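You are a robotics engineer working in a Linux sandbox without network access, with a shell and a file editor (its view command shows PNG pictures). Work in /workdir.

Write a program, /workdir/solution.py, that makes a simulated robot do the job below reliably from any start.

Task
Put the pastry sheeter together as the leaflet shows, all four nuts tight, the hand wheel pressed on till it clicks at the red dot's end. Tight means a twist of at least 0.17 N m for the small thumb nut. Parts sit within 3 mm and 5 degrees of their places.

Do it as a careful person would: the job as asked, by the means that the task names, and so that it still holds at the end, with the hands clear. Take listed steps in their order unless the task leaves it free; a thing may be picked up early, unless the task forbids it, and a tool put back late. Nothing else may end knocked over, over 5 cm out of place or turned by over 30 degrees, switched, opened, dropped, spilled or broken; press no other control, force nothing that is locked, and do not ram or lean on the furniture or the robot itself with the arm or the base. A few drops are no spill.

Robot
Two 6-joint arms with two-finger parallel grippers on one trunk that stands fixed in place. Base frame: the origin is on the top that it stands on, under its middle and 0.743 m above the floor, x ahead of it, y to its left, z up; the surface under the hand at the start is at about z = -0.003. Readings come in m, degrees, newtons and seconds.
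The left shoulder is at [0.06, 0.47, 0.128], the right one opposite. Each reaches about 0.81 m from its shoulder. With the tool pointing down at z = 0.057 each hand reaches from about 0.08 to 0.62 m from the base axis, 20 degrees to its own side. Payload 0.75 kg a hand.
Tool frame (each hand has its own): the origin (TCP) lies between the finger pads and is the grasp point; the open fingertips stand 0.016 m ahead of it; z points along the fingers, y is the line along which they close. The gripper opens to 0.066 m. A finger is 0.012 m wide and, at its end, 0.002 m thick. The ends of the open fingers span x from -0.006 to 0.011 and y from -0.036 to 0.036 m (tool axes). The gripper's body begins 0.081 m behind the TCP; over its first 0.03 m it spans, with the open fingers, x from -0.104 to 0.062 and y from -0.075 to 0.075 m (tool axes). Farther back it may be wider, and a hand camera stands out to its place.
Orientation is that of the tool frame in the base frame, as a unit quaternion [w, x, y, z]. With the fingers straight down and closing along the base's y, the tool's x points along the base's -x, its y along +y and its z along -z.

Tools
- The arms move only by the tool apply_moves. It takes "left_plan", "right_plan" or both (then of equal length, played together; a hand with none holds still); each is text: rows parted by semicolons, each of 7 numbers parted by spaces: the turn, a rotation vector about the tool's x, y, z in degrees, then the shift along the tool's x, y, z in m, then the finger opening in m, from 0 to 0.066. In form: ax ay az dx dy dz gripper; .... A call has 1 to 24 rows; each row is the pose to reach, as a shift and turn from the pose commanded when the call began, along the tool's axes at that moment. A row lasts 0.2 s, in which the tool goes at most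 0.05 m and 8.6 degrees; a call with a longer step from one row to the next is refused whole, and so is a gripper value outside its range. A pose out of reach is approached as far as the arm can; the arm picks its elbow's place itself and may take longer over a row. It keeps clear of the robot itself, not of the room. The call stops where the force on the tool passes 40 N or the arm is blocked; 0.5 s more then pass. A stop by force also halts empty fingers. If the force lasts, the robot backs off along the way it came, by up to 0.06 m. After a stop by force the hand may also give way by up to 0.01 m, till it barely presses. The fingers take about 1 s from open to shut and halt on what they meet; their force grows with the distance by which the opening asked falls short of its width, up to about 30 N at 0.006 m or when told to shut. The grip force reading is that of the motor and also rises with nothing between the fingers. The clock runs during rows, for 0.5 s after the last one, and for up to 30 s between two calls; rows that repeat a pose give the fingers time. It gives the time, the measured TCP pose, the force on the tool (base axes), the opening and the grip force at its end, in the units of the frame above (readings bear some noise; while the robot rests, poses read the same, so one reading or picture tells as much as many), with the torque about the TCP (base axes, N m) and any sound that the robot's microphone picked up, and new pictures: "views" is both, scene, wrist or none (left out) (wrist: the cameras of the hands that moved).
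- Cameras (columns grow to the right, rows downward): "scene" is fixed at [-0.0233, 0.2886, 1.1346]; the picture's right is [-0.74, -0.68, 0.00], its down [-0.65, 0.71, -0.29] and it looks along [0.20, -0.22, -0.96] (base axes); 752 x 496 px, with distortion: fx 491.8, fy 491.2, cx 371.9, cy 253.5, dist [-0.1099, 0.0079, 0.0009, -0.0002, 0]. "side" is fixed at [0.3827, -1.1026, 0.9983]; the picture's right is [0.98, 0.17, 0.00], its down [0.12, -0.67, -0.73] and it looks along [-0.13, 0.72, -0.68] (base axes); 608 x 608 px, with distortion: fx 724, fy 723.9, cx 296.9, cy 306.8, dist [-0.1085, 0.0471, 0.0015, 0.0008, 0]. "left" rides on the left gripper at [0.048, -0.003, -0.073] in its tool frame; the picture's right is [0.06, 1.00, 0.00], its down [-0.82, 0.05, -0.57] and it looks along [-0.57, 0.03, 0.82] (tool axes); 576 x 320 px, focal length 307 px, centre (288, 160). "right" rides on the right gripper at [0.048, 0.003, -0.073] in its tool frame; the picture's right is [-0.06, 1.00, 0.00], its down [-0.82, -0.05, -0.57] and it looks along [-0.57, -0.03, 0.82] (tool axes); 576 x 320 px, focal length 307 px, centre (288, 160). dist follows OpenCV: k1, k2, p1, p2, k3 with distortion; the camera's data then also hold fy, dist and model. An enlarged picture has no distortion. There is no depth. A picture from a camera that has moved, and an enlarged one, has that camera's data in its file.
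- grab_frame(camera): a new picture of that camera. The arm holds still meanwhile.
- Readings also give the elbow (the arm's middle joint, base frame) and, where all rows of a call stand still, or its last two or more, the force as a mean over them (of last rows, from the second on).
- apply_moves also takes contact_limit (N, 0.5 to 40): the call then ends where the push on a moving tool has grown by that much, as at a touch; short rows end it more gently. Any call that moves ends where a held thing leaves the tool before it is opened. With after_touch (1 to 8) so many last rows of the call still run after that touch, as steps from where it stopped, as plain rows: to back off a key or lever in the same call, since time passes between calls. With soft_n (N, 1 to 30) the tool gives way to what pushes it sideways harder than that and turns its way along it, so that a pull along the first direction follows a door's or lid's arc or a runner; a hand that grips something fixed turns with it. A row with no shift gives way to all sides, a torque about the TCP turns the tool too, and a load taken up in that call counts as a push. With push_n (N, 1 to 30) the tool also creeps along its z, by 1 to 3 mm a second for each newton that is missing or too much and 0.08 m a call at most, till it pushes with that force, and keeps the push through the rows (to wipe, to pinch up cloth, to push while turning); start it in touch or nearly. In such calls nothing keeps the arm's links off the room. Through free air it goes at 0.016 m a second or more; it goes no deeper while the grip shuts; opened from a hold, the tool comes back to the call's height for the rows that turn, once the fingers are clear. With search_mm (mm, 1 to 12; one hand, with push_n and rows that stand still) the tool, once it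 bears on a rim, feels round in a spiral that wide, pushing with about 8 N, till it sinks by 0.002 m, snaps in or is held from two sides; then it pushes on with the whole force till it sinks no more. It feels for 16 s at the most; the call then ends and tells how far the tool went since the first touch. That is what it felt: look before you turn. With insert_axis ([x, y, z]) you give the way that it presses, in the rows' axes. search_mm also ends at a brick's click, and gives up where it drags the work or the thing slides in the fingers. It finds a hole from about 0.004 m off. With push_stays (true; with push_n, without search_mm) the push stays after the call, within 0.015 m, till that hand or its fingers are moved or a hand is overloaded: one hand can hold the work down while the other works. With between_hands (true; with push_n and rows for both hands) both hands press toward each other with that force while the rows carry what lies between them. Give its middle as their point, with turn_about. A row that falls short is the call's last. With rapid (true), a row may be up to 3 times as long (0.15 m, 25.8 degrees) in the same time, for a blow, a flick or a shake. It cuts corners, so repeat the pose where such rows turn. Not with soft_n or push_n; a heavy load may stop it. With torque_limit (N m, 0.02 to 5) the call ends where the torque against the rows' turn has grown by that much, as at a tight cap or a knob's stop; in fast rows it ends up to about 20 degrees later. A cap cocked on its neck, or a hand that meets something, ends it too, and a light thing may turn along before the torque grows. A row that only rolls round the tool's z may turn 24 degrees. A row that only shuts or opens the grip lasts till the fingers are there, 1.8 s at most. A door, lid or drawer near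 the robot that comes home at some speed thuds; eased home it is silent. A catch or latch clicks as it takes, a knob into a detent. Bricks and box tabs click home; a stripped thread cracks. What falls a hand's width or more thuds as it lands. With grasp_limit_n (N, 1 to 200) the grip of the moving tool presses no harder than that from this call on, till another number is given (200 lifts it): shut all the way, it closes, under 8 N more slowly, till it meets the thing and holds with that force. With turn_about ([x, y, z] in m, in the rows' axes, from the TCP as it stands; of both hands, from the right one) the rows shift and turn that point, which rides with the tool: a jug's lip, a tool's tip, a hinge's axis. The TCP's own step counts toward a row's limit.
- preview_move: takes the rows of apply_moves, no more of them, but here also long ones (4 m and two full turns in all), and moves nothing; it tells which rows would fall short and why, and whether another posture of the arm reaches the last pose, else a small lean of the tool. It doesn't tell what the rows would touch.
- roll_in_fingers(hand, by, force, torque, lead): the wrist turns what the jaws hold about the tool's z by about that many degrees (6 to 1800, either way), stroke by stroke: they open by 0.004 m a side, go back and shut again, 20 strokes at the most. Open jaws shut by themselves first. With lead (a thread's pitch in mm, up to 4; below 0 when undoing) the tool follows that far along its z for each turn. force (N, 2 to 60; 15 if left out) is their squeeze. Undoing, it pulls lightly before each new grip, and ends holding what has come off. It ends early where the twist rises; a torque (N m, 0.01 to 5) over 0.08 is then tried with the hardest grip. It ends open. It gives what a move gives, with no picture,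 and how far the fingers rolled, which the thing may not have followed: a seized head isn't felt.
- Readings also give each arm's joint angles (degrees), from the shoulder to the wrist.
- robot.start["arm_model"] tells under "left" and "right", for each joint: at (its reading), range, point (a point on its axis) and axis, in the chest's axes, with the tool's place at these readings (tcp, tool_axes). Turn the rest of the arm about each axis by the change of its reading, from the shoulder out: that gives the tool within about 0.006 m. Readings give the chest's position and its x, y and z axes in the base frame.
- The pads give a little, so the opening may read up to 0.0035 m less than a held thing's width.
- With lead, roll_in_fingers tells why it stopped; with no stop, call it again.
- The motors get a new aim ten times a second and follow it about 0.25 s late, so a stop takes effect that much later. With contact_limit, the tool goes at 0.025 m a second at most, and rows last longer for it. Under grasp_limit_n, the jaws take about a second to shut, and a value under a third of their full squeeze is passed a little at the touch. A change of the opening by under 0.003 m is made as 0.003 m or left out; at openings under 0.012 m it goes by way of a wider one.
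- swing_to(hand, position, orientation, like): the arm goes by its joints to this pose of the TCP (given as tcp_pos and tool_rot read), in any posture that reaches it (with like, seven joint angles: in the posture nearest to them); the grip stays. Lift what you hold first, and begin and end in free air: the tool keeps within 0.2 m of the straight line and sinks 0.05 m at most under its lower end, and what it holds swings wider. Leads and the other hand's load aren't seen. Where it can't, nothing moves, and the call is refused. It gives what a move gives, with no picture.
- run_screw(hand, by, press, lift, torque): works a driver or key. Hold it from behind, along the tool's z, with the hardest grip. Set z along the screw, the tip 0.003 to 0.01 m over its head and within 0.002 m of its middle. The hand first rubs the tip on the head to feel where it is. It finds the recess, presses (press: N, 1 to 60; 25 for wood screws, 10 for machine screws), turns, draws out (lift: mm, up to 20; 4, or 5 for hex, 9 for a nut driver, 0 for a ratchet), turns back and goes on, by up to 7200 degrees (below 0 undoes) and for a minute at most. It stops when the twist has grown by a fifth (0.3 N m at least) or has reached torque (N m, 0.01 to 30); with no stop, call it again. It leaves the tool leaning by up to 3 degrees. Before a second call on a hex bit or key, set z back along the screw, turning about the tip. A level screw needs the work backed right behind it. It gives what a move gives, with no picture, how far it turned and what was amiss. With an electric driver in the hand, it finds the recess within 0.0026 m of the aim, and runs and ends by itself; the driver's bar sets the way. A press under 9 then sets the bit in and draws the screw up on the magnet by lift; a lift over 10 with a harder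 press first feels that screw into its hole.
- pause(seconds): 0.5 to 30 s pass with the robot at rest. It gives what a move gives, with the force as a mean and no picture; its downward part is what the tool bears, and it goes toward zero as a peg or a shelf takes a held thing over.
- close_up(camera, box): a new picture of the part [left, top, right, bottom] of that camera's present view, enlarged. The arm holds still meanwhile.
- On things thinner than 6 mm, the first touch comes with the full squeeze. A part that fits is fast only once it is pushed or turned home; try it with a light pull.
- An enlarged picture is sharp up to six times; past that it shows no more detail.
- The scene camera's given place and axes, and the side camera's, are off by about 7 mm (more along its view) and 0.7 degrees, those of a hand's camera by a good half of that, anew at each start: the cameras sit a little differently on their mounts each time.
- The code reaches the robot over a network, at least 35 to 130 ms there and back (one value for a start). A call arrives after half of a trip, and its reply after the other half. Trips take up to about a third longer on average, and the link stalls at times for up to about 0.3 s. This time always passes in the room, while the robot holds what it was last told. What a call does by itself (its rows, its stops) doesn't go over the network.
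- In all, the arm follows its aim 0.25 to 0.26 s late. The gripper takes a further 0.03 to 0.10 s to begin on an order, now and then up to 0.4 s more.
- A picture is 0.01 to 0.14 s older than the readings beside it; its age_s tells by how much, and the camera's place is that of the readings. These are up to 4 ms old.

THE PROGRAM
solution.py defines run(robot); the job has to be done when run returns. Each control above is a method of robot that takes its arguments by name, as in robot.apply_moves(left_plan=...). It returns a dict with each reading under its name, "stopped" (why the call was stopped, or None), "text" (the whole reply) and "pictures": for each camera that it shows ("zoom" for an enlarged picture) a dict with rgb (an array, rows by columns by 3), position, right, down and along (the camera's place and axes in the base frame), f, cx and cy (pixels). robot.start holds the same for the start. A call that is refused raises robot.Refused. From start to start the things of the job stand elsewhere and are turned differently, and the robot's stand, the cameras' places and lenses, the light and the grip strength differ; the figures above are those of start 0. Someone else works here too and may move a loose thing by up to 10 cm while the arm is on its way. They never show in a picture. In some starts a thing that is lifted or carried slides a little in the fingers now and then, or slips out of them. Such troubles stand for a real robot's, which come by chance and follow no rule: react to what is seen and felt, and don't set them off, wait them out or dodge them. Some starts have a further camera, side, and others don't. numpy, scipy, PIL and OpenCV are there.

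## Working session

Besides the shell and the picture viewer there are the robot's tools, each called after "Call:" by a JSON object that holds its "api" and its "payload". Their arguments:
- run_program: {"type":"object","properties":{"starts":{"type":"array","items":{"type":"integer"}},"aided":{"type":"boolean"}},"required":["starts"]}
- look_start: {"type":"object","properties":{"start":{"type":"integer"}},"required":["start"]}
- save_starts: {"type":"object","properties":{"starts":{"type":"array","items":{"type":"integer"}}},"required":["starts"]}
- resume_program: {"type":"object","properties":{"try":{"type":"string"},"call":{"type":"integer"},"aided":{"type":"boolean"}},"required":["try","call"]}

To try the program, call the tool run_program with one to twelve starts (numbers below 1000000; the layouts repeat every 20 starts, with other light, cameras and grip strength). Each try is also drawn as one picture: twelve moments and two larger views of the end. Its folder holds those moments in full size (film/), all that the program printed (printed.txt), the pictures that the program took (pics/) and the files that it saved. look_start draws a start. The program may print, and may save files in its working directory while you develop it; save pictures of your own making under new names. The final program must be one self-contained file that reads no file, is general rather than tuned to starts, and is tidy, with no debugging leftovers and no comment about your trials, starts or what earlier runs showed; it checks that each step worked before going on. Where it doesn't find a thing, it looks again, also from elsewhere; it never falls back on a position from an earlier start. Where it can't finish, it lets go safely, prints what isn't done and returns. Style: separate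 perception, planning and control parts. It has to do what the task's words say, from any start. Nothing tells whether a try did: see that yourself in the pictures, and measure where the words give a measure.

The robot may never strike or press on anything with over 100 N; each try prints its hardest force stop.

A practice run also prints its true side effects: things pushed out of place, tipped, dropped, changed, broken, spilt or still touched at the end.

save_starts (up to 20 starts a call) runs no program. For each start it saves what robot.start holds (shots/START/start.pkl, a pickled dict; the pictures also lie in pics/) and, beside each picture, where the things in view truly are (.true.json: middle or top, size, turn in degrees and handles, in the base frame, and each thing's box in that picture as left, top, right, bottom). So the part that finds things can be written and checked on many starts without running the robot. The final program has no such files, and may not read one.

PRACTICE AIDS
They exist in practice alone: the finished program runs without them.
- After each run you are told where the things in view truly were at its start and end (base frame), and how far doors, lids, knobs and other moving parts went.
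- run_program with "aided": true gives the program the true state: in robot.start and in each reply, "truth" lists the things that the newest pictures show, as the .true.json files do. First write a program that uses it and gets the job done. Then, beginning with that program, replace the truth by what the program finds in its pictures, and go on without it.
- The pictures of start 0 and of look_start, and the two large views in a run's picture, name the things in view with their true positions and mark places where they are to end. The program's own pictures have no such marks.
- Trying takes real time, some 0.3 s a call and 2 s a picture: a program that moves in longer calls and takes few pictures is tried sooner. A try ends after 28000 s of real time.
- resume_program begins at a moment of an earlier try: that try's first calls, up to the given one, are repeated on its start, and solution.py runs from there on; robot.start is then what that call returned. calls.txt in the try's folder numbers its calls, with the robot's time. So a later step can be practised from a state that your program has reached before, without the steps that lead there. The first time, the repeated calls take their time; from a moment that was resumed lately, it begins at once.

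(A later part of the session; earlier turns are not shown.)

```bash
cd /workdir; cat src/k_job.py
```

```text
# =============================================================================
# The job
# =============================================================================

MOST_STRIKING_FIRST = ("white roller", "board", "pan", "guard", "wheel", "blue block", "nut", "brass bearing",
                       "black bearing", "bar", "steel roller")


def parking_pose(hand):
    return shift((0.22, -0.455 * MIRROR[hand], 0.25)) @ turn(EY, 180)


class Job:
    def __init__(self, robot):
        self.robot, self.world = robot, World()
        self.arms = {hand: Arm(robot, hand) for hand in HANDS}
        self.eyes = Eyes(robot, self.world, self.arms)
        self.handlers = {hand: Handler(arm, self.arms[OTHER[hand]], self.eyes) for hand, arm in self.arms.items()}

    def park(self, arm, room=None):
        if gap(arm.tool, parking_pose(arm.hand))[0] > 0.05:
            arm.travel(room or Room(self.world, more=self.arms[OTHER[arm.hand]].bodies()), parking_pose(arm.hand))

    def calibrate(self):
        """Looks at the frame from several postures of each arm."""
        world, eyes = self.world, self.eyes
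        for arm in self.arms.values():
            wide = eyes.hand_picture(arm)
            tips = [moved(arm.tool, corners[corners[:, 2] > 0]) for corners in fingertips(round(arm.width / MM)).corners]
            arm.mount = true_mount([eyes.close_to(arm, wide, tip, 50) for tip in tips], arm.mount, arm.width)
        for hand in sorted(HANDS, key=lambda hand: MIRROR[hand] * self.arms[hand].tool[1, 3]):
            self.arms[hand].swing(parking_pose(hand))
        overview = eyes.find_frame()
        calibration = Calibration(world.kit, world.frame.where, overview)
        room = Room(world, margin=0.025)
        room.level += 0.08
        target = moved(world.frame.where, world.frame.shape.middle)
        for arm in self.arms.values():
            postures = [joints_for(arm.hand, T) for distance in (0.32, 0.24)
                        for T in viewpoints(room, arm.hand, arm.mount, target, [distance])]
            for joints in spread_out(postures, 7):
                arm.travel(room, forward(arm.hand, joints))
                calibration.add(arm, eyes.whole(arm.hand, SAME))
            self.park(arm, room)
        calibration.finish(world, self.arms)
        for name in eyes.corrections:
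            eyes.true_up(name, eyes.overview(name))

    def get_ready(self):
        self.calibrate()
        search, leaflet = self.overview(), self.world.leaflet
        if leaflet:
            leaflet.where, leaflet.doubt = search.grounded(self.eyes.corrections["scene"] @ leaflet.where, SAME), 6.0
            self.world.outward[0] = leaflet.where[:3, 0]
            self.world.extent[0] = leaflet.where[:3, 0] @ leaflet.where[:3, 3] + 0.195
        for kind in filter(self.world.missing, MOST_STRIKING_FIRST):
            self.take_stock(search, kind, False, [])
        self.look_for(MOST_STRIKING_FIRST)

    def aloft(self):
        """The room for a hand that keeps above whatever may lie on the table."""
        room = Room(self.world, margin=0.005)
        room.level += 0.06
        return room

    def use(self, hand):
        for other in self.arms.values():
            if other.hand != hand:
                self.park(other)
        return self.arms[hand]

    def look_at(self, point, distances, count=2):
        """Brings a hand's camera to bear on a point, from another side each time."""
        room = self.aloft()
        options = [(posture_cost(hand, T) + 5 * room.share_hidden(point, moved(T, arm.mount[:3, 3])), hand, T)
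                   for hand, arm in self.arms.items() if not arm.held
                   for T in itertools.islice(viewpoints(room, hand, arm.mount, point, distances), 25)]
        used = []
        for _ in range(count if options else 0):
            _, hand, tool = min(options, key=lambda option: option[0] + sum(
                np.divide(gap(self.arms[option[1]].tool, option[2]), (1, 200)))
                + sum(max(0, 3 - gap(T, option[2])[1] / 20) for T in used))
            used.append(tool)
            with contextlib.suppress(Setback):
                self.use(hand).travel(room, tool)
                yield self.arms[hand]

    def inspect(self, things):
        """Takes a closer look at what was seen from afar; gives what is truly there."""
        distances = 0.2 + 0.6 * things[0].shape.radius + np.array([0, 0.06])
        arms = self.look_at(np.mean([thing.middle for thing in things], 0), distances, 3)
        return self.eyes.identify(arms, things) if things[1:] else self.eyes.recognise(arms, things[0])

    def overview(self, name="scene"):
        for arm in self.arms.values():
            self.park(arm)
        return self.eyes.overview(name)

    def take_stock(self, search, kind, any_face, tried):
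        """Finds the parts of this kind that are not accounted for."""
        world = self.world
        for shape, where, _ in world.bodies():
            search.rule_out(shape, where)
        for things in itertools.islice(self.eyes.candidates(search, kind, any_face, tried), world.missing(kind) + 2):
            for thing in self.inspect(things):
                world.add(thing)
            if not world.missing(kind):
                return

    def searches(self, kinds):
        """Views of the table in which lost parts may be, the likeliest first."""
        world = self.world
        last = [np.r_[world.last_seen[kind][:2], world.level] for kind in kinds if kind in world.last_seen]
        near = (self.eyes.survey(arm, point) for point in last for arm in self.look_at(point, (0.26, 0.32), 3))
        yield from itertools.islice(near, 1)
        search = self.overview()
        search.rule_out(world.frame.shape, world.frame.where)
        if world.leaflet:
            search.rule_out(world.leaflet.shape, world.leaflet.where)
        for thing in [thing for thing in world.loose + world.stands if self.eyes.is_gone(search, thing)]:
            world.forget(thing)
        yield search
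        yield from near
        if "side" in self.eyes.corrections:
            yield self.overview("side")
        grid = [np.array((x, y, world.level)) for x in (0.02, 0.28, 0.52) for y in (-0.46, -0.23, 0, 0.23, 0.46)
                if x > 0.1 or abs(y) < 0.3]
        for point in sorted(grid, key=lambda point: sum(2 * np.linalg.norm(point - place) for place in last)
                            - search.share_hidden(point)):
            for arm in self.look_at(point, (0.28, 0.34), 1):
                yield self.eyes.survey(arm, point)

    def look_for(self, kinds):
        """Searches till these kinds are all there; whatever else is missing is noted on the way."""
        searches, tried = self.searches(kinds), {kind: list(self.world.doubted) for kind in PARTS}
        while any(map(self.world.missing, kinds)) and (search := next(searches, None)):
            for kind in filter(self.world.missing, MOST_STRIKING_FIRST):
                self.take_stock(search, kind, True, tried[kind])

    def frame_guesses(self):
        world, last = self.world, self.world.frame.where
        yield last
        lie = pose(last[:3, :3], (0, 0, last[2, 3] - world.level))
        for name in self.eyes.corrections:
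            for fit in self.overview(name).find(world.assembly(), spun([turn(EZ, -60) @ lie], 3, 120))[:2]:
                yield levelled(fit.where, last)

    def find_frame_again(self):
        """Tries one guess after another till two views of a hand's camera bear it out."""
        eyes, frame, last = self.eyes, self.world.frame, self.world.frame.where
        for frame.where in self.frame_guesses():
            ayes = 0
            for arm in self.look_at(frame.middle, (0.3, 0.36), 3):
                fit = eyes.sight_frame(arm, [eyes.hand_picture(arm)], frame.where, 2.5 if ayes else 6)
                if fit.score > FRAME_SEEN:
                    frame.where, ayes = levelled(fit.where, frame.where), ayes + 1
                if ayes > 1:
                    self.world.frame_is_sure = True
                    return
        frame.where = last
        raise Setback("the frame is nowhere to be seen")

    def holder(self):
        return next((handler for handler in self.handlers.values() if handler.arm.held), None)

    def plan(self, kind, seat):
        world = self.world
        if not world.frame_is_sure:
            self.find_frame_again()
        if holder := self.holder():
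            thing, hold = holder.arm.held, holder.hold()
            return next_step(world, [(thing, hold)], seat) or parking_step(world, thing, hold)
        self.look_for([kind])
        return next_step(world, [(thing, thing.where) for thing in world.loose if thing.kind == kind], seat)

    def carry_out(self, step):
        handler, partner = self.handlers[step.hand], self.handlers[OTHER[step.hand]]
        self.use(partner.hand if step.action == "take over" else step.hand)
        if step.action == "pick up":
            handler.pick_up(step)
        elif step.action == "set down":
            handler.set_down(step)
        elif step.action == "take over":
            partner.offer(step)
            handler.take_over(step)
        elif not handler.seat(step) and step.thing.kind != "nut":
            self.press_home(step.thing, step.where @ step.twin)

    def get_clear(self):
        for handler in self.handlers.values():
            with contextlib.suppress(Setback):
                handler.get_clear()

    def recover(self, step, setback):
        """Takes note of a step that has failed, and gets the hands clear."""
        world = self.world
        if step:
            world.mishaps.append(step.tool(world))
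            world.last_seen[step.thing.kind] = self.arms[step.hand].tool[:3, 3]
        if isinstance(setback, Knock):
            world.frame_is_sure = False
        self.get_clear()

    def press_down(self, point, newtons, give):
        """Presses on the assembly with the hand that stands better for it."""
        room, place = Room(self.world), moved(self.world.frame.where, point)
        arm = self.use(min(HANDS, key=lambda hand: pressing_pose(room, hand, place)[0]))
        with contextlib.suppress(Setback):
            self.handlers[arm.hand].press_down(point, newtons, give)
        self.get_clear()

    def look_in_frame(self, thing, seat):
        """Looks afresh where a part sits; gives by how much it is short of its seat."""
        world, part = self.world, PARTS[thing.kind]
        beliefs = seat_beliefs(seat, (part.drops[-1] + 10) * MM)
        for arm in self.look_at(moved(world.frame.where, thing.middle), (0.2, 0.26), 4):
            try:
                if Watch(self.eyes, arm).examine(thing, beliefs, []):
                    return (thing.middle - moved(seat, thing.shape.middle)) @ part.outward
            except Setback:
                self.find_frame_again()
        world.forget(thing)
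        raise Setback(f"the {thing.kind} is not in its place")

    def press_home(self, thing, seat):
        """Presses down a part that has stuck. If that does not help, it is to be taken out again."""
        world = self.world
        for newtons in (12, 20, None):
            short = self.look_in_frame(thing, seat)
            if world.kit.is_home(thing, seat):
                return
            if newtons:
                self.press_down(thing.top, newtons, short)
        where = world.frame.where @ thing.where
        if next_step(world, [(thing, where)], min(map(world.kit.sized, PARTS[thing.kind].seats),
                                                  key=lambda T: gap(T, seat)[0])):
            world.forget(thing)
            world.add(replace(thing, where=where))
            raise Setback(f"the {thing.kind} does not sit as it should")

    def fit(self, kind, seat):
        """Takes a part to its seat step by step, planning anew after each."""
        world, fruitless, failed = self.world, 0, []
        world.mishaps, world.doubted = [], []
        for _ in range(40):
            step = None
            try:
                step = self.plan(kind, seat)
                if step:
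                    self.carry_out(step)
            except Setback as setback:
                self.recover(step, setback)
                if step and step.action == "pick up":
                    failed.append(step.thing)
                    world.doubt([thing for thing in world.loose if failed.count(thing) > 2])
                continue
            if step and step.action == "seat":
                return
            if step is None:
                fruitless, unreachable = fruitless + 1, [thing for thing in world.loose if thing.kind == kind]
                if fruitless > 3:
                    break
                world.doubted *= bool(unreachable)
                world.doubt(unreachable)
        raise Setback(f"no {kind} could be brought to its place")

    def assemble(self):
        self.get_ready()
        for kind in PARTS:
            for seat in vacant_seats(self.world, kind):
                self.fit(kind, seat)

    def wind_up(self):
        """Puts down what is still held, and takes the hands away."""
        self.get_clear()
        with contextlib.suppress(Setback):
            if (holder := self.holder()) and (step := parking_step(self.world, holder.arm.held, holder.hold())):
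                self.carry_out(step)
        for arm in self.arms.values():
            with contextlib.suppress(Setback):
                self.park(arm)

    def shortcomings(self):
        seated = self.world.seated
        left = {kind: len(part.seats) - sum(thing.kind == kind for thing in seated) for kind, part in PARTS.items()}
        return ([f"{count} x {kind} not fitted" for kind, count in left.items() if count]
                + [f"a {thing.kind} is not fast" for thing in seated if thing.kind in ("nut", "wheel") and not thing.fast]
                + [f"a {thing.kind} does not sit right" for thing in seated if not any(
                    self.world.kit.is_home(thing, self.world.kit.sized(seat)) for seat in PARTS[thing.kind].seats)])


def run(robot):
    job = Job(robot)
    try:
        job.assemble()
    except (Setback, robot.Refused) as trouble:
        print(f"Stopped early: {trouble}.")
    job.wind_up()
    undone = job.shortcomings()
    print(f"Not done: {'; '.join(undone)}." if undone else "The sheeter is put together.")
```

```bash
cd /workdir; cat src/i_hand.py
```

```text
UNITS = np.array([DEG] * 3 + [MM] * 3)
STUD_TIP, PITCH = 6.2, 1.0      # how far a nut travels in all and in a turn, mm
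TIGHTENING = (0.34, 0.28, 0.24, 0.21, 0.19, 0.18, 0.175)    # N m; the fingers slip at about the second


class Handler:
    """One arm at work on parts, steered by its camera."""

    def __init__(self, arm, other, eyes):
        self.arm, self.hand, self.other, self.eyes, self.world = arm, arm.hand, other, eyes, eyes.world
        self.frame = None       # by this arm's reckoning
        self.twin = SAME        # how the held part is to be turned against its seat
        self.rebound = None     # where to go back to after pressing
        self.hold_doubt = self.hold_score = self.watch = self.way = None

    def room(self):
        return Room(self.world, more=self.other.bodies())

    def hold(self):
        """The hold to plan from: the intended one, unless the load has slipped."""
        arm = self.arm
        far, degrees = gap(arm.hold, inverse(arm.grip.tool))
        if far < 2.5 * MM and degrees < 5:
            return Hold(self.hand, arm.grip)
        aside, _, out = moved(arm.hold @ arm.grip.tool, FINGERTIP) - FINGERTIP
        is_firm = out < 4 * MM and abs(aside) < 0.3 * arm.held.shape.radius
        return Hold(self.hand, replace(arm.grip, tool=inverse(arm.hold), seats=arm.grip.seats and is_firm))

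    def get_clear(self):
        """Raises the hand till it and its load stand free."""
        arm, room = self.arm, Room(self.world)
        if self.rebound is not None:
            arm.move(self.rebound, pace=0.004, touching=True)
            self.rebound = None
        for far in np.arange(0, 0.16, 0.01):
            tool = raised(self.hand, arm.tool, far)
            if room.clearance(tool, WIDEST, arm.load) > 8 * MM:
                break
        if far:
            arm.move(tool, pace=0.006, touching=True)
        if not arm.held and arm.opening < WIDEST:
            arm.set_fingers(WIDEST)

    def grasp(self, step, sight, short_of):
        """Closes in on a thing by sight, and shuts the fingers on it."""
        arm, thing, grip = self.arm, step.thing, step.grip
        self.rebound, seen = arm.tool, sight(None)
        for back, plays in ((0.035, (2, 2)), (0.012, (2.5, 2.5)), (0, (1.2, 1.6, 2, 2.5, 3, 3.5))):
            for play in plays:
                arm.move(short_of(seen @ grip.tool, back), pace=0.006)
                seen = sight(seen)
                if gap(arm.tool, short_of(seen @ grip.tool, back))[0] < play * MM:
                    break
        if gap(arm.tool, seen @ grip.tool)[0] > 3.5 * MM:
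            raise Setback(f"the hand does not get to the {thing.kind}")
        hold = grip.squared(inverse(arm.tool) @ seen)
        arm.set_fingers(0.0)
        if not max(grip.width - 4 * MM, 0.3 * MM) < arm.width < grip.width + 1.2 * MM:
            arm.set_fingers(step.opening)
            raise Setback(f"the fingers did not close on the {thing.kind} as they should")
        self.world.forget(thing)
        arm.held, arm.grip, arm.hold = thing, grip, hold
        self.frame, self.rebound = self.world.frame.where, None

    def pick_up(self, step):
        arm, thing = self.arm, step.thing
        thing.where = step.where
        arm.set_fingers(step.opening)
        arm.travel(self.room(), backed_off(self.hand, thing.where @ step.grip.tool, 0.04))
        self.grasp(step, functools.partial(self.eyes.sight, arm, thing), functools.partial(backed_off, self.hand))
        low = arm.tool
        arm.move(raised(self.hand, low, 0.03), pace=0.008)
        self.check_hold()
        if self.hold_score < 0.22:
            arm.move(low, pace=0.004, touching=True)
            arm.let_go(step.opening - step.grip.width)
            raise Setback(f"what the fingers held was not the {thing.kind} as it was seen")

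    def offer(self, step):
        self.arm.travel(self.room(), step.where @ inverse(self.arm.hold))
        self.check_hold()
        step.thing.where = self.arm.tool @ self.arm.hold

    def take_over(self, step):
        arm, giver, thing = self.arm, self.other, step.thing
        arm.set_fingers(step.opening)
        room = Room(self.world, more=giver.bodies(berth=5 * MM) + [(thing.shape, thing.where, 3 * MM)])
        arm.travel(room, drawn_back(thing.where @ step.grip.tool, 0.04))
        self.grasp(step, functools.partial(self.eyes.sight_offered, arm, giver), drawn_back)
        giver.let_go(8 * MM)
        giver.move(drawn_back(giver.tool, 0.04), pace=0.008)
        self.check_hold()

    def own_view(self):
        """The load as this hand's camera sees it, in the tool's axes."""
        arm = self.arm
        picture, frame = self.eyes.whole(self.hand, arm.mount), inverse(arm.tool) @ self.frame
        return View(picture, arm.held.shape,
                    fingers_in(picture, arm) + [(shape, frame @ T, 0.5 * MM) for shape, T in self.world.assembly()])

    def slipped(self):
        """What is known of the hold if the load may have slid or swivelled, and how much wider to search."""
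        pads = inverse(self.arm.hold) @ shift(0.5 * FINGERTIP)
        return (Belief(self.arm.grip.squared(self.arm.hold), carried(pads, spread((1.2, 5, 1.2), (2, 0.6, 2)))),
                carried(pads, spread((0, 5, 0), (2, 0, 3))))

    def check_hold(self):
        view = self.own_view()
        belief = view.refine(*self.slipped())
        self.arm.hold, self.hold_doubt, self.hold_score = belief.where, belief.doubt, belief.score
        return view.picture

    def set_down(self, step):
        arm, spot = self.arm, step.where
        arm.travel(self.room(), raised(self.hand, spot @ inverse(arm.hold), 0.025))
        self.check_hold()
        arm.settle(shift(5 * MM * EZ) @ spot @ inverse(arm.hold))
        arm.move(shift(-2 * MM * EZ) @ spot @ inverse(arm.hold), pace=0.002, touching=True)
        step.thing.where = levelled(arm.tool @ arm.hold, spot)
        arm.let_go(step.opening - step.grip.width)
        self.world.loose.append(step.thing)
        arm.move(backed_off(self.hand, arm.tool, 0.04))

    def post_watch(self, way, play):
        """Brings the other hand to where it sees the held part well at these poses in the frame."""
        arm, world = self.arm, self.world
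        picture = self.check_hold()
        scenes = [(self.frame @ T @ self.twin, arm.bodies(self.tool_for(T), 0.03)) for T in way]
        known = self.hold_doubt + spread(0.2, 0.4) + self.frame_doubt(picture, way[-1] @ self.twin)
        tool = lookout(Room(world, margin=0.01), self.other, picture, arm.held.shape, scenes, UNITS * play, known)
        if tool is None:
            raise Setback("the other hand finds no place to watch from")
        self.other.travel(Room(world, more=arm.bodies()), tool)
        self.watch = Watch(self.eyes, self.other)

    def frame_doubt(self, picture, where):
        """What this hand's view of the frame leaves open of the load's pose, once that is here in the frame."""
        arm = self.arm
        view = picture.taken_from(where @ inverse(arm.hold) @ arm.mount)
        drawing = Drawing(view, self.world.assembly(), SAME, fingers_in(view, arm) + [(arm.held.shape, where, 0.0)])
        prior = carried(where, spread(0.8, 3))
        return carried(inverse(where), np.linalg.inv(drawing.firmness(SAME) + np.linalg.inv(prior)))

    def in_the_way(self):
        return [(hand_at(self.arm.width), inverse(self.frame) @ self.arm.tool, 1.5 * MM)]

    def measure(self, millimetres=1.2):
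        """Where the held part is in the frame, by both hands' cameras.

        Either it sits in the fingers as before, or it has slipped as one of the cameras
        suggests; the account that suits both pictures best is taken."""
        arm, own = self.arm, self.own_view()
        frame = self.eyes.sight_frame(arm, [own.picture.taken_from(arm.tool @ arm.mount)], self.frame, millimetres)
        tool = inverse(frame.where) @ arm.tool
        side = self.watch.look(arm.held, tool @ arm.hold, [(hand_at(arm.width), tool, 1.5 * MM)])
        watched = functools.partial(side.refine, origin=tool, unsure=spread(0.1, 0.15) + carried(
            inverse(tool @ arm.hold), 2 * frame.covariance))
        stayed = watched(Belief(arm.hold, self.hold_doubt + spread(0.15, 0.08)), spread(1, 1.5))
        stayed.score += own.refine(Belief(stayed.where, spread(0.1, 0.1))).score + 0.06
        best = max(stayed, watched(own.refine(*self.slipped())), key=lambda belief: belief.score)
        led = watched(*self.slipped())
        if led.score > 0.3 and max(np.divide(gap(led.where, best.where), (1 * MM, 2))) > 1:
            checked = own.refine(Belief(led.where, 2 * led.doubt + spread(0.3, 0.3)))
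            best = max(best, watched(checked), key=lambda belief: belief.score)
        arm.hold, self.hold_doubt, self.hold_score = best.where, best.doubt, best.score / 2
        where = tool @ arm.hold @ from_step(best.rest)
        self.frame = arm.tool @ arm.hold @ inverse(where)
        return where

    def tool_for(self, goal):
        return self.frame @ goal @ self.twin @ inverse(self.arm.hold)

    def bring(self, goal, pace=0.005, **options):
        """Moves the held part to a pose in the frame; gives by how much it is off."""
        self.arm.move(self.tool_for(goal), pace=pace, **options)
        return to_step(inverse(goal) @ self.measure() @ inverse(self.twin)) / UNITS

    def steer(self, goal, play, **options):
        for index in range(3):
            if (np.abs(self.bring(goal, **options)) < np.multiply(play, 1 + 0.3 * index)).all():
                return

    def back_out(self):
        """Takes the held part out by the way that it came; gives the setback."""
        self.arm.move(*map(self.tool_for, self.way[::-1]), pace=0.004, touching=True)
        return Setback(f"the {self.arm.held.kind} does not go into its place")

    def lower(self, top, end):
        """Lowers the held part; gives by how much it is off in the end.

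        Where a corner catches on a rim, the part is eased off and aimed a little the other way."""
        def lowered(depth, pace):
            aside = np.clip(-np.mean(misses, 0), -1.5, 1.5) * (MM, MM, 0)
            return self.bring(between(top, end, depth / length) @ shift(aside), pace, touching=True)

        length, levers = gap(top, end)[0] / MM, np.ptp(self.arm.held.shape.points, axis=0)[[1, 0]] / (2 * MM)
        depth, misses = 0.0, [np.zeros(3)]
        for _ in range(24):
            aim = min(depth + (15 if depth > 6 else 7), length)
            error = lowered(aim, 0.003)
            if (np.abs(error[:5]) > (12, 7, 7, 6, 6)).any():
                break
            reached = aim - error[5]
            if reached > length - 2 or (aim == length and reached > max(12, length - 6)):
                return error
            reached -= np.abs(error[:2]) @ levers * DEG
            if reached > min(aim - 4, max(depth + 3, 8)):
                depth, misses = reached, misses if reached < 6 else misses[:1]
            else:
                depth, misses = reached - 3, misses + [error[3:]]
                lowered(depth, 0.005)
        raise self.back_out()

    def line_up(self, step, further=()):
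        """Brings the held part to just clear of its seat; gives that pose."""
        part = PARTS[step.thing.kind]
        self.frame, self.twin = self.world.frame.where, step.twin
        self.way = [step.where @ self.world.kit.sized(T) for T in part.way]
        self.arm.travel(self.room(), self.tool_for(self.way[0]))
        self.post_watch(self.way + [step.where @ T for T in (part.short_by(step.drop), *further)], part.play)
        self.measure(2.5)
        for goal in self.way[:-1]:
            self.steer(goal, np.multiply(part.play, 1.5) + 1)
        self.steer(self.way[-1], part.play)
        if self.hold_score < 0.4 and len(self.world.mishaps) < 3:
            raise Askew(f"the {step.thing.kind} sits askew in the fingers")
        return self.way[-1]

    def leave(self, where):
        """Lets go of the part, which now sits here in the frame."""
        self.arm.held.where = where
        self.world.seated.append(self.arm.held)
        self.arm.let_go(5 * MM)

    def drop_in(self, step):
        arm, thing, seat = self.arm, step.thing, step.where @ step.twin
        top, end = self.line_up(step), step.where @ PARTS[thing.kind].short_by(step.drop)
        if np.abs(self.lower(top, end)[3:5]).max() > 1 and not step.drop:
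            self.steer(end, (30, 30, 2, 0.9, 0.9, 30), pace=0.002, touching=True)
        self.leave(seat)
        arm.move(raised(self.hand, arm.tool, gap(top, end)[0] + 0.02), pace=0.01)
        arm.set_fingers(WIDEST)
        return (self.watch.examine(thing, seat_beliefs(seat, step.drop), self.in_the_way())
                and self.world.kit.is_home(thing, step.where))

    def perch(self, seat):
        """Sets the nut on the tip of its stud with a little turn; gives its pose there."""
        tip = seat @ self.world.kit.sized(at(0, 0, STUD_TIP))
        for attempt in range(5):
            self.arm.move(self.tool_for(tip), pace=0.002, touching=True)
            error = self.bring(tip @ at(0, 0, -1.5, -25), 0.002, touching=True) - (0, 0, 0, 0, 0, 1.5)
            if (np.abs(error) < (4, 4, 180, 1.4, 1.4, 1 + 0.15 * attempt)).all():
                return tip
            if self.bring(tip @ at(0, 0, 7), 0.002, touching=True)[5] < -4.5:
                return tip      # the thread holds it already
            self.steer(self.way[-1], PARTS["nut"].play)
        raise self.back_out()

    def stroke(self, nut, span):
        return [self.tool_for(nut.where @ at(0, 0, -0.5, yaw)) for yaw in np.linspace(0, -span, int(span / 6.7) + 2)]

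    def nearest(self, tools):
        return int(np.argmin([gap(self.arm.tool, T)[1] for T in tools]))

    def regrip(self, nut, span, look):
        """Turns the open fingers back round a nut, and shuts them on it."""
        arm, tools = self.arm, self.stroke(nut, span)
        arm.move(*tools[self.nearest(tools)::-1])
        for attempt in range(4):
            if look or attempt:
                self.frame = self.eyes.sight_frame(arm, [self.eyes.hand_picture(arm)], self.frame, 1.2).where
            arm.settle(self.stroke(nut, span)[0], 1.8 * MM, 2)
            arm.set_fingers(0.0)
            if arm.width > arm.grip.width - 4 * MM:
                return
            arm.set_fingers(wider(arm.grip.width, 9 * MM))
        self.world.forget(nut)
        raise Setback("the nut is no longer on its stud")

    def twist(self, nut, span, torque):
        """One stroke on a nut; tells whether the twist rose to this torque."""
        arm, tools = self.arm, self.stroke(nut, span)
        stopped = arm.move(*tools[self.nearest(tools[:-1]) + 1:], touching=True, torque_limit=torque)
        arm.set_fingers(wider(arm.grip.width, 9 * MM))
        return "torque" in (stopped or "")

    def nut_height(self, nut, seat):
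        """Looks how far a nut still has to go, in mm."""
        self.watch.examine(nut, [Belief(nut.where, spread(0.5, (0.4, 0.4, 1.8)))], self.in_the_way())
        height = max(0, (nut.where - seat)[2, 3] / MM)
        nut.where = seat @ at(0, 0, height)
        return height

    def run_down(self, nut, seat, span):
        """Turns a nut stroke by stroke; tells whether it has come down on its seat."""
        stalls = 0
        for count in range(int(2.2 * 360 * STUD_TIP / PITCH / span)):
            stalls = stalls + 1 if self.twist(nut, span, 0.14) else 0
            nut.where = nut.where @ at(0, 0, -0.9 * PITCH * span / 360 * (not stalls))
            look = stalls or count % int(600 / span) == 0
            is_down = look and self.nut_height(nut, seat) < min(1.2 * stalls, 3)
            self.regrip(nut, span, look)
            if is_down:
                return True
        return False

    def tighten(self, nut, span):
        for torque in TIGHTENING:
            if self.twist(nut, min(span, 60), torque):
                return True
            self.regrip(nut, span, False)
        return False

    def screw_on(self, step):
        arm, nut, seat, span = self.arm, step.thing, step.where, step.span
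        self.line_up(step, [turn(EZ, -span / 2), turn(EZ, -span)])
        nut.where, arm.held = self.perch(seat), None
        self.world.seated.append(nut)
        if self.run_down(nut, seat, span):
            nut.where = seat
            nut.fast = self.tighten(nut, span)
        arm.set_fingers(wider(arm.grip.width, 9 * MM))
        arm.move(backed_off(self.hand, arm.tool, 0.04))
        return nut.fast

    def click_on(self, seat):
        """Presses the wheel home. It is held off its middle, so the push slants toward the bore lest it jam."""
        arm, first = self.arm, self.tool_for(seat)
        for newtons in (26, 32, 36):
            if arm.clicks or gap(self.tool_for(seat), first)[1] > 9:
                return
            self.steer(seat @ at(1, 0, 0), (30, 1.5, 1.5, 2, 1.2, 1.2), pace=0.002, touching=True)
            aside = unit(moved(inverse(self.frame @ seat) @ arm.tool, 0.6 * FINGERTIP) * (0, 1, 1))
            arm.press(-self.frame[:3, 0], -newtons * self.frame[:3, :3] @ (EX + 0.65 * aside), 15 * MM)
            self.measure(2.5)

    def enter(self, top, seat):
        """Starts the wheel on its shaft with a light push; tells whether that has worked."""
        inward = -self.frame[:3, 0]
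        for newtons in (5, 7, 9):
            self.arm.move(self.tool_for(seat @ at(7, 0, 0)), pace=0.002, touching=True)
            self.arm.press(inward, newtons * inward, 4 * MM)
            if (inverse(seat) @ self.measure(2.5))[0, 3] < 9.5 * MM * self.world.kit.scale:
                return True
            self.steer(top, PARTS["wheel"].play)
        return False

    def slide_on(self, step):
        arm, wheel = self.arm, step.thing
        arm.clicks = 0
        if self.enter(self.line_up(step), step.where):
            hold = arm.hold
            self.click_on(step.where)
            arm.hold = hold
        if not arm.clicks:
            raise self.back_out()
        wheel.fast, tool = True, self.tool_for(step.where)
        self.leave(step.where @ step.twin)
        arm.move(tool, backed_off(self.hand, tool, 0.05), pace=0.006)
        return True

    def press_down(self, point, newtons, give):
        """Presses with shut fingers on a point of the assembly, which may give so far."""
        arm, self.frame = self.arm, self.world.frame.where
        tool = pressing_pose(self.room(), self.hand, moved(self.frame, point))[1]
        if tool is None:
            raise Setback("the hand does not get to where it should press")
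        tool = inverse(self.frame) @ tool
        arm.set_fingers(0.0)
        arm.travel(self.room(), raised(self.hand, self.frame @ tool, 0.015))
        for millimetres in (2.5, 1.2):
            self.frame = self.eyes.sight_frame(arm, [self.eyes.hand_picture(arm)], self.frame, millimetres).where
            arm.settle(self.frame @ tool, 1.5 * MM)
        self.rebound, arm.clicks = shift(0.01 * EZ) @ arm.tool, 0
        arm.move(shift(-6 * MM * EZ) @ arm.tool, pace=0.002, touching=True)
        arm.press(-EZ, -newtons * EZ, give + 3 * MM)

    def seat(self, step):
        """Puts the held part into its seat; tells whether it is plainly home."""
        return {"nut": self.screw_on, "wheel": self.slide_on}.get(step.thing.kind, self.drop_in)(step)
```

```bash
cd /workdir; cat src/h_arm.py; cat dev/z_debug.py
```

```text
# =============================================================================
# Control
# =============================================================================

LEASH = 0.07    # the robot drops a command that lies much farther than this from its tool


class Setback(Exception):
    """A step did not work; it may be worth another go."""


class Knock(Setback):
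    """An arm has met something on its way."""


class Askew(Setback):
    """A part does not sit in the fingers as it was thought to."""


class Lag:
    """Learns by how much each joint must be over-commanded against weight and friction."""

    def __init__(self):
        self.factors = np.array([(0, 0, 0.24, 0), (0, -0.14, 0.1, 0.08), (0, -0.16, 0.25, 0.08),
                                 (0, -0.8, 0.2, 0), (0, -0.5, 0.15, 0), (0, 0, 0.42, 0)])
        self.covariance = np.tile(np.diag([0.15, 0.02, 0.06, 0.012]) ** 2, (6, 1, 1))

    @staticmethod
    def terms(torques, senses):
        return np.c_[np.ones(6), torques, senses, senses * np.abs(torques)]

    def expected(self, torques, senses):
        return (self.terms(torques, senses) * self.factors).sum(1)

    def forget(self, degrees):
        self.covariance[:, 0, 0] += degrees ** 2

    def learn(self, torques, senses, lags):
        misses = np.clip(lags - self.expected(torques, senses), -1, 1) * (senses != 0)
        for joint in np.flatnonzero(misses):
            terms = self.terms(torques, senses)[joint]
            gain = self.covariance[joint] @ terms
            variance = terms @ gain + 0.15 ** 2
            self.factors[joint] += gain * misses[joint] / variance
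            self.covariance[joint] -= np.outer(gain, gain) / variance


class Arm:
    """One arm: where its tool truly is, and moves that get it where it is wanted."""

    def __init__(self, robot, hand):
        self.robot, self.hand = robot, hand
        self.offsets, self.flex = np.zeros(6), np.zeros(6)
        self.lag = Lag()
        self.held = self.grip = self.hold = None    # the thing in the fingers; hold is its pose in the tool
        self.clicks = 0
        self.read(robot.start)
        self.aim, self.aim_known, self.opening = self.told, False, WIDEST
        self.mount = inverse(self.told) @ Picture(robot.start["pictures"][hand]).told

    def read(self, reply):
        w, x, y, z = reply[f"{self.hand}_tool_rot"]
        self.told = pose(Rotation.from_quat([x, y, z, w]).as_matrix(), reply[f"{self.hand}_tcp_pos"])
        self.readings = joints_for(self.hand, self.told)
        self.torques = gravity_torques(self.hand, self.readings)
        self.width = reply[f"{self.hand}_gripper_width"]
        self.force = np.array(reply[f"{self.hand}_ft_force"])
        self.clicks += len(re.findall(r"heard:.*(click|snap)", reply["text"]))
        return reply

    @property
    def joints(self):
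        return self.readings + self.offsets + self.flex * self.torques

    @property
    def tool(self):
        return forward(self.hand, self.joints)

    @property
    def load(self):
        return self.held and (self.held.shape, self.hold)

    def bodies(self, tool=None, berth=0.02):
        """The arm as an obstacle for the other one."""
        tool = self.tool if tool is None else tool
        return [(hand_at(self.width), tool, berth), (arm_shape(self.hand, joints_for(self.hand, tool)), SAME, berth)]

    def swing(self, aim):
        x, y, z, w = Rotation.from_matrix(aim[:3, :3]).as_quat().tolist()
        like = np.insert(joints_for(self.hand, aim), 2, 0).tolist()
        try:
            reply = self.robot.swing_to(hand=self.hand, position=aim[:3, 3].tolist(), orientation=[w, x, y, z], like=like)
        except self.robot.Refused:
            return
        self.aim, self.aim_known = (self.told, False) if self.read(reply)["stopped"] else (aim, True)

    def send(self, aims, **options):
        """Commands these poses as rows; gives why the arm stopped early, if it did."""
        rows, last = [], self.aim
        for aim in aims:
            count = int(max(np.divide(gap(last, aim), (0.048, 8.3)))) + 1
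            rows += [between(last, aim, (index + 1) / count) for index in range(count)]
            last = aim
        for first in range(0, len(rows), 24):
            batch = rows[first:first + 24]
            steps = [to_step(inverse(self.aim) @ aim) / (DEG, DEG, DEG, 1, 1, 1) for aim in batch]
            plan = "; ".join(" ".join(f"{value:.6f}" for value in (*step, self.opening)) for step in steps)
            reply = self.read(self.robot.apply_moves(**{f"{self.hand}_plan": plan}, **options))
            stopped = reply["stopped"] or ("out of reach" if "out of reach" in reply["text"] else None)
            self.aim = batch[-1]
            if gap(self.aim, self.told)[0] > 0.8 * LEASH and np.linalg.norm(self.force) < 8:
                stopped = stopped or "the command was dropped"
            if stopped:
                self.lose_aim()
            self.check_load()
            if stopped:
                return stopped
        return None

    def check_load(self):
        if self.held and self.width < max(self.grip.width - 6 * MM, 0.3 * MM):
            kind, self.held = self.held.kind, None
            raise Setback(f"the {kind} has slipped out of the fingers")

    def lose_aim(self):
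        self.aim = forward(self.hand, self.readings + self.lag.expected(self.torques, np.zeros(6)))
        self.aim_known = False
        self.lag.forget(0.5)

    def follow(self, path, touching=False, **options):
        """Goes through true joint angles, one set a row."""
        start, aims = self.joints, []
        for before, joints in zip([start] + path, path):
            senses = np.sign(joints - before) * (np.abs(joints - before) * len(path) > 0.06)
            torques = gravity_torques(self.hand, joints)
            aimed = joints - self.offsets - self.flex * torques + self.lag.expected(torques, senses)
            aims.append(forward(self.hand, np.clip(aimed, LOWEST + 0.5, HIGHEST - 0.5)))
        stopped = self.send(aims + aims[-1:], **options)
        self.lag.forget(min(0.015 + 0.002 * np.abs(path[-1] - start).max(), 0.08))
        if not (stopped or touching):
            self.lag.learn(torques, senses, aimed - self.readings)
        return stopped

    def move(self, *tools, pace=0.015, **options):
        """Takes the tool along straight lines through these poses."""
        path, last = [], self.tool
        for tool in tools:
            count = int(max(np.divide(gap(last, tool), (pace, 7)))) + 1
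            path += [between(last, tool, (index + 1) / count) for index in range(count)]
            last = tool
        return self.follow([joints_for(self.hand, T) for T in path], **options)

    def settle(self, tool, tolerance=1.0 * MM, tries=4):
        """Moves till the readings say that the tool is there."""
        for _ in range(tries):
            far, degrees = gap(self.tool, tool)
            if far < tolerance and degrees < 1:
                return
            self.move(tool)

    def press(self, direction, force, farthest):
        """Presses on in a direction ever harder, till there is a click, this force or this much way; then eases off.

        What lies beyond the leash is given in one push."""
        start, excess = self.tool, yielding(self.hand, self.joints, force)
        lasting = min(1, LEASH / gap(start, forward(self.hand, self.joints + excess))[0])
        rise = 2.5 / np.linalg.norm(force)
        for share in [*np.arange(rise, lasting, rise), 1]:
            gone = (self.tool - start)[:3, 3] @ direction
            if self.clicks or gone > farthest or np.linalg.norm(self.force) > 34:
                break
            if self.follow([joints_for(self.hand, shift((gone + MM) * direction) @ start) + share * excess], True):
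                break
        self.send([self.aim])
        self.follow([self.joints], True)

    def travel(self, room, goal):
        """Goes to a pose round everything that stands in the way."""
        if not self.aim_known:
            self.swing(self.aim)
        for effort in ((30, 12 * MM), (120, 6 * MM), (200, 1 * MM)):
            postures = route(room, self.hand, self.tool, goal, max(self.width, self.opening), self.load, *effort)
            if postures is not None:
                break
        else:
            raise Setback("there is no free way for the arm")
        path = [self.joints]
        for joints in postures:
            path += joint_steps(self.hand, path[-1], joints, 0.025 if self.held else 0.035)
            path.insert(-1, 0.3 * path[-2] + 0.7 * joints)
        if self.follow(path[1:]):
            raise Knock("the arm was stopped on its way")

    def set_fingers(self, opening):
        self.opening = opening
        self.send([self.aim] * 2)
        self.lag.forget(0.08)

    def let_go(self, by):
        self.set_fingers(wider(self.width, by + 2 * MM))
        self.held = None


# ---------------------------------------------------------------- debug harness
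import pickle, time, os, traceback, base64, zlib
np.set_printoptions(precision=2, suppress=True, linewidth=200)
class D: keys=set(); f=None; calls=0; n=0; t=0; truth=None; pics=True; depth=0; raw=True
def show(T):
    s=to_step(T); return np.r_[s[:3]/DEG, s[3:]/MM]
def log(*a):
    if D.f is None: D.f=open('log.txt','w')
    print(f'[{D.calls} {D.t:.0f}s]',*a,file=D.f,flush=True)
class Spy:
    def __init__(s,robot): s.r=robot; s.start=robot.start; s.Refused=robot.Refused; D.truth=robot.start.get('truth')
    def __getattr__(s,n):
        def call(**k):
            try: r=getattr(s.r,n)(**k)
            except s.r.Refused as e: log('REFUSED',n,e); raise
            D.calls+=1; D.t=r.get('time_s',D.t)
            if r.get('truth'): D.truth=r['truth']
            extra=[l for l in r['text'].split('\n') if l.strip() and not l.startswith(('time_s','left_','right_','chest','truth','stops so far')) and 'joints allow' not in l]
            if n not in ('grab_frame','close_up') and (extra or r['stopped']): log('   >',n,' | '.join(extra)[:400],*([np.round(r[h+'_joint angles']) for h in HANDS] if re.search('leant|reach|blocked',r['text']) else []))
            if D.depth: log('    F',np.round(r[D.depth.hand+'_ft_force']),round(np.linalg.norm(D.depth.aim[:3,3]-r[D.depth.hand+'_tcp_pos'])/MM),np.round(r[D.depth.hand+'_tcp_pos'],4)/MM)
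            return r
        return call
def overlay(pic, groups, screens=(), up=2):
    im = cv2.resize(pic.rgb, None, fx=up, fy=up, interpolation=cv2.INTER_CUBIC)
    for members, where in groups:
        p,t,rim = visible_edges(pic, members, where, screens)
        px,n = drawn(pic, where, p, t)
        for a,b,r in zip(px,n,rim):
            d=b[::-1]*(1,-1)*0.8
            cv2.line(im, tuple(((a*up-0.5-d)*16).astype(int)), tuple(((a*up-0.5+d)*16).astype(int)), (255,0,255) if r else (0,255,255), 1, cv2.LINE_AA, 4)
    return im
def save(name,im): cv2.imwrite(name+'.jpg',im[...,::-1],[cv2.IMWRITE_JPEG_QUALITY,85])
_shape_of,_hand_shape,_fingertips=shape_of,hand_shape,fingertips
def _tag(fn,name):
    def g(*a):
        s=fn(*a); s.tag=(name,tuple(x if isinstance(x,(str,int)) else float(x) for x in a)); return s
    return g
shape_of,hand_shape,fingertips=_tag(_shape_of,'shape_of'),_tag(_hand_shape,'hand_shape'),_tag(_fingertips,'fingertips')
def pic_data(p):
    key=zlib.crc32(p.rgb); new=key not in D.keys; D.keys.add(key)
    c=p.camera; return dict(key=key,png=new and cv2.imencode('.jpg',p.rgb,[cv2.IMWRITE_JPEG_QUALITY,96,cv2.IMWRITE_JPEG_SAMPLING_FACTOR,cv2.IMWRITE_JPEG_SAMPLING_FACTOR_444])[1].tobytes(),f=p.f,cx=p.centre[0],cy=p.centre[1],right=c[:3,0],down=c[:3,1],along=c[:3,2],position=c[:3,3])
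finger_shape=_tag(finger_shape,'finger_shape')
_locate=locate
def locate(pictures,members,prior,covariance,screens=(),*a,**k):
    fit=_locate(pictures,members,prior,covariance,screens,*a,**k); D.n+=1; D.score=fit.score
    tag=lambda s:getattr(s,'tag',None)
    log(f'   fit#{D.n} {tag(members[0][0])[1][0]} s={fit.score:.2f}/{fit.closure:.2f} n={fit.count} st={fit.strain:.1f}',show(inverse(prior)@fit.where))
    with open('fits.pkl','ab') as f:
        pickle.dump(dict(n=D.n,pics=[pic_data(p) for p in pictures],members=[(tag(s),T) for s,T in members],prior=prior,cov=covariance,screens=[(tag(s),T,g) for s,T,g in screens if tag(s)],where=fit.where,score=fit.score,truth=D.truth),f)
    return fit
def trace(cls,name,fmt):
    fn=getattr(cls,name)
    def g(*a,**k):
        r=fn(*a,**k); log(fmt(r,*a,**k)); return r
    setattr(cls,name,g)
trace(Job,'inspect',lambda r,s,things:f' IDENT {things[0].kind} {(things[0].middle[:2]*1000).round()} '+(f'face {face_of(r[0])} {(r[0].middle[:2]*1000).round()} {vs_truth(s.world,r[0],inverse(s.world.frame.where)@r[0].where)}' if r else 'NO'))
_is_gone=Eyes.is_gone
def is_gone(s,search,t):
    r=_is_gone(s,search,t); r and log(' GONE',t.kind); return r
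Eyes.is_gone=is_gone
def _setback(s,m):
    Exception.__init__(s,m); log('SETBACK',m); D.setbacks=getattr(D,'setbacks',0)+1
    if D.setbacks>9: raise RuntimeError('too many setbacks')
Setback.__init__=_setback
def lean(T): return angle_between(T[:3,2],-EZ)
TN={'pan':'flour pan','blue block':'blue gap block','steel roller':'steel drive roller','white roller':'white upper roller','bar':'clamp bar','board':'feed board','guard':'finger guard','nut':'small thumb nut','wheel':'hand wheel'}
def vs_truth(world,thing,where):
    """truth minus belief: x y z (mm, frame axes) and yaw"""
    th=D.truth or []; f=[t for t in th if 'frame' in t['name']]; c=[t for t in th if t['name']==TN.get(thing.kind,thing.kind)]
    if not f or not c: return ''
    f=f[0]; W=shift([*f['centre'][:2],f['foot_top_z'][0]+FEET*world.kit.scale])@turn(EZ,f['yaw'])
    m=moved(W@where,thing.shape.middle); t=min(c,key=lambda t:np.linalg.norm(t['centre']-m))
    return 'T'+str(np.r_[W[:3,:3].T@(t['centre']-m)/MM,(t['yaw']-heading((W@where)[:3,0])+45)%90-45].round(1))
trace(Handler,'bring',lambda r,s,goal,*a,**k:f'  z={goal[2,3]/MM:.0f} err {r.round(1)} F {s.arm.force.round(0).astype(int)} slip {show(s.arm.hold@s.arm.grip.tool)[[1,3,5]].round(1)} {vs_truth(s.world,s.arm.held,goal@from_step(r*UNITS)@s.twin)}')
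trace(Handler,'post_watch',lambda r,s,*a:f' WATCH from {(s.watch.wide.camera[:3,3]/MM).round(0)}')
for n in ('pick_up','take_over'): trace(Handler,n,lambda r,s,c:f' PICKED {c.thing.kind} w={s.arm.width/MM:.1f}/{c.grip.width/MM:.1f} off {show(s.arm.hold@c.grip.tool).round(1)}')
trace(Handler,'seat',lambda r,s,c:f' SEATED {c.thing.kind} {show(inverse(c.where@c.twin)@c.thing.where).round(1)} s={D.score:.2f} ok={int(r)} {vs_truth(s.world,c.thing,c.where)}')
trace(Job,'look_in_frame',lambda r,s,t,seat:f' RELOOK {t.kind} {show(inverse(seat)@t.where).round(1)}')
_press=Arm.press
def press(s,*a):
    D.depth=s if BLOB else 0
    try: _press(s,*a)
    finally: D.depth=0
Arm.press=press
trace(Arm,'press',lambda r,s,d,n,f:f' PRESSED {s.hand} {-s.force@d:.0f}N clicks {s.clicks} F {s.force.round(0)}')
trace(Handler,'nut_height',lambda r,s,*a:f'  nut at {r:.1f} F {s.arm.force.round(0)}')
trace(Handler,'twist',lambda r,s,n,span,tq:f'   twist {span} {tq} {r}')
_next_step=next_step
def next_step(world,*a,**k):
    t=time.process_time(); c=_next_step(world,*a,**k)
    log('PLAN',c and f'{c.action}: {c.thing.kind} {c.hand} lean {lean((world.frame.where@c.where@c.twin if c.action=="seat" else c.where)@c.grip.tool):.0f} drop {c.drop/MM:.0f} span {c.span:.0f} at {c.where[:3,3]}','%.1fs'%(time.process_time()-t)); return c
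def world_state(w):
    th=lambda t:t and (t.kind,t.shape.tag,t.where,t.doubt,t.proof,t.fast)
    return dict(walls=(w.outward,w.extent),level=w.level,scale=w.kit.scale,frame=th(w.frame),leaflet=th(w.leaflet),**{n:[th(t) for t in getattr(w,n)] for n in ('loose','stands','seated')})
def world_from(s,w):
    th=lambda t:t and Thing(t[0],shape_of(*t[1][1]),*t[2:])
    w.outward,w.extent=s.get('walls') or (np.array([s['leaflet'][2][:3,0],EY,-EY]),np.array([s['leaflet'][2][:3,0]@s['leaflet'][2][:3,3]+.195,.56,.6])); w.level=s['level']; w.kit=Kit(s['scale']); w.frame=th(s['frame']); w.leaflet=th(s['leaflet'])
    for n in ('loose','stands','seated'): setattr(w,n,[th(t) for t in s[n]])
    return w
ARM_KEYS='offsets flex mount aim aim_known opening'.split()
def checkpoint(job,label):
    st=dict(world=world_state(job.world),corr=job.eyes.corrections,arms={h:({k:getattr(a,k) for k in ARM_KEYS},a.lag.__dict__) for h,a in job.arms.items()})
    job.robot.apply_moves(left_plan=f'0 0 0 0 0 0 {job.arms["left"].opening}',views='both') if False else job.robot.pause(seconds=0.5)
    with open('states.pkl','ab') as f: pickle.dump((D.calls,label,st),f)
    log('CHECKPOINT',D.calls,label,'MB',__import__('resource').getrusage(0).ru_maxrss//1024)
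def restore(robot,blob):
    calls,label,st=pickle.loads(zlib.decompress(base64.b64decode(blob)))
    fake=dict(rgb=np.zeros((8,8,3)),f=1,cx=0,cy=0,right=EX,down=EY,along=EZ,position=EX)
    robot.start=dict(robot.start,pictures={k:fake for k in ('left','right',*st['corr'])})
    job=Job(robot); world_from(st['world'],job.world); job.eyes.corrections=st['corr']; D.calls=calls
    for h,(a,l) in st['arms'].items(): job.arms[h].__dict__.update(a); job.arms[h].lag.__dict__.update(l)
    return job
def true_frame(th):
    f=[t for t in th if 'frame' in t['name']][0]
    nom={'sheeter frame':499,'flour pan':207,'steel drive roller':288.3,'white upper roller':268.3,'feed board':226.1,'finger guard':195.2}
    k=sum(sum(t['size']) for t in th if t['name'] in nom)/sum(nom[t['name']] for t in th if t['name'] in nom)*1000
    return shift([*f['centre'][:2],f['foot_top_z'][0]])@turn(EZ,f['yaw']),k
_follow,_learn=Arm.follow,Lag.learn
def follow(s,path,touching=False,**o):
    a=s.joints; D.lag=None; r=_follow(s,path,touching,**o)
    if D.lag:
        with open('moves.pkl','ab') as f: pickle.dump((D.calls,s.hand,a,path[-1],s.joints,len(path),s.force,*D.lag),f)
    return r
def learn(s,t,se,l): D.lag=(t,se,l,s.expected(t,se)); _learn(s,t,se,l)
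Arm.follow,Lag.learn=follow,learn
```

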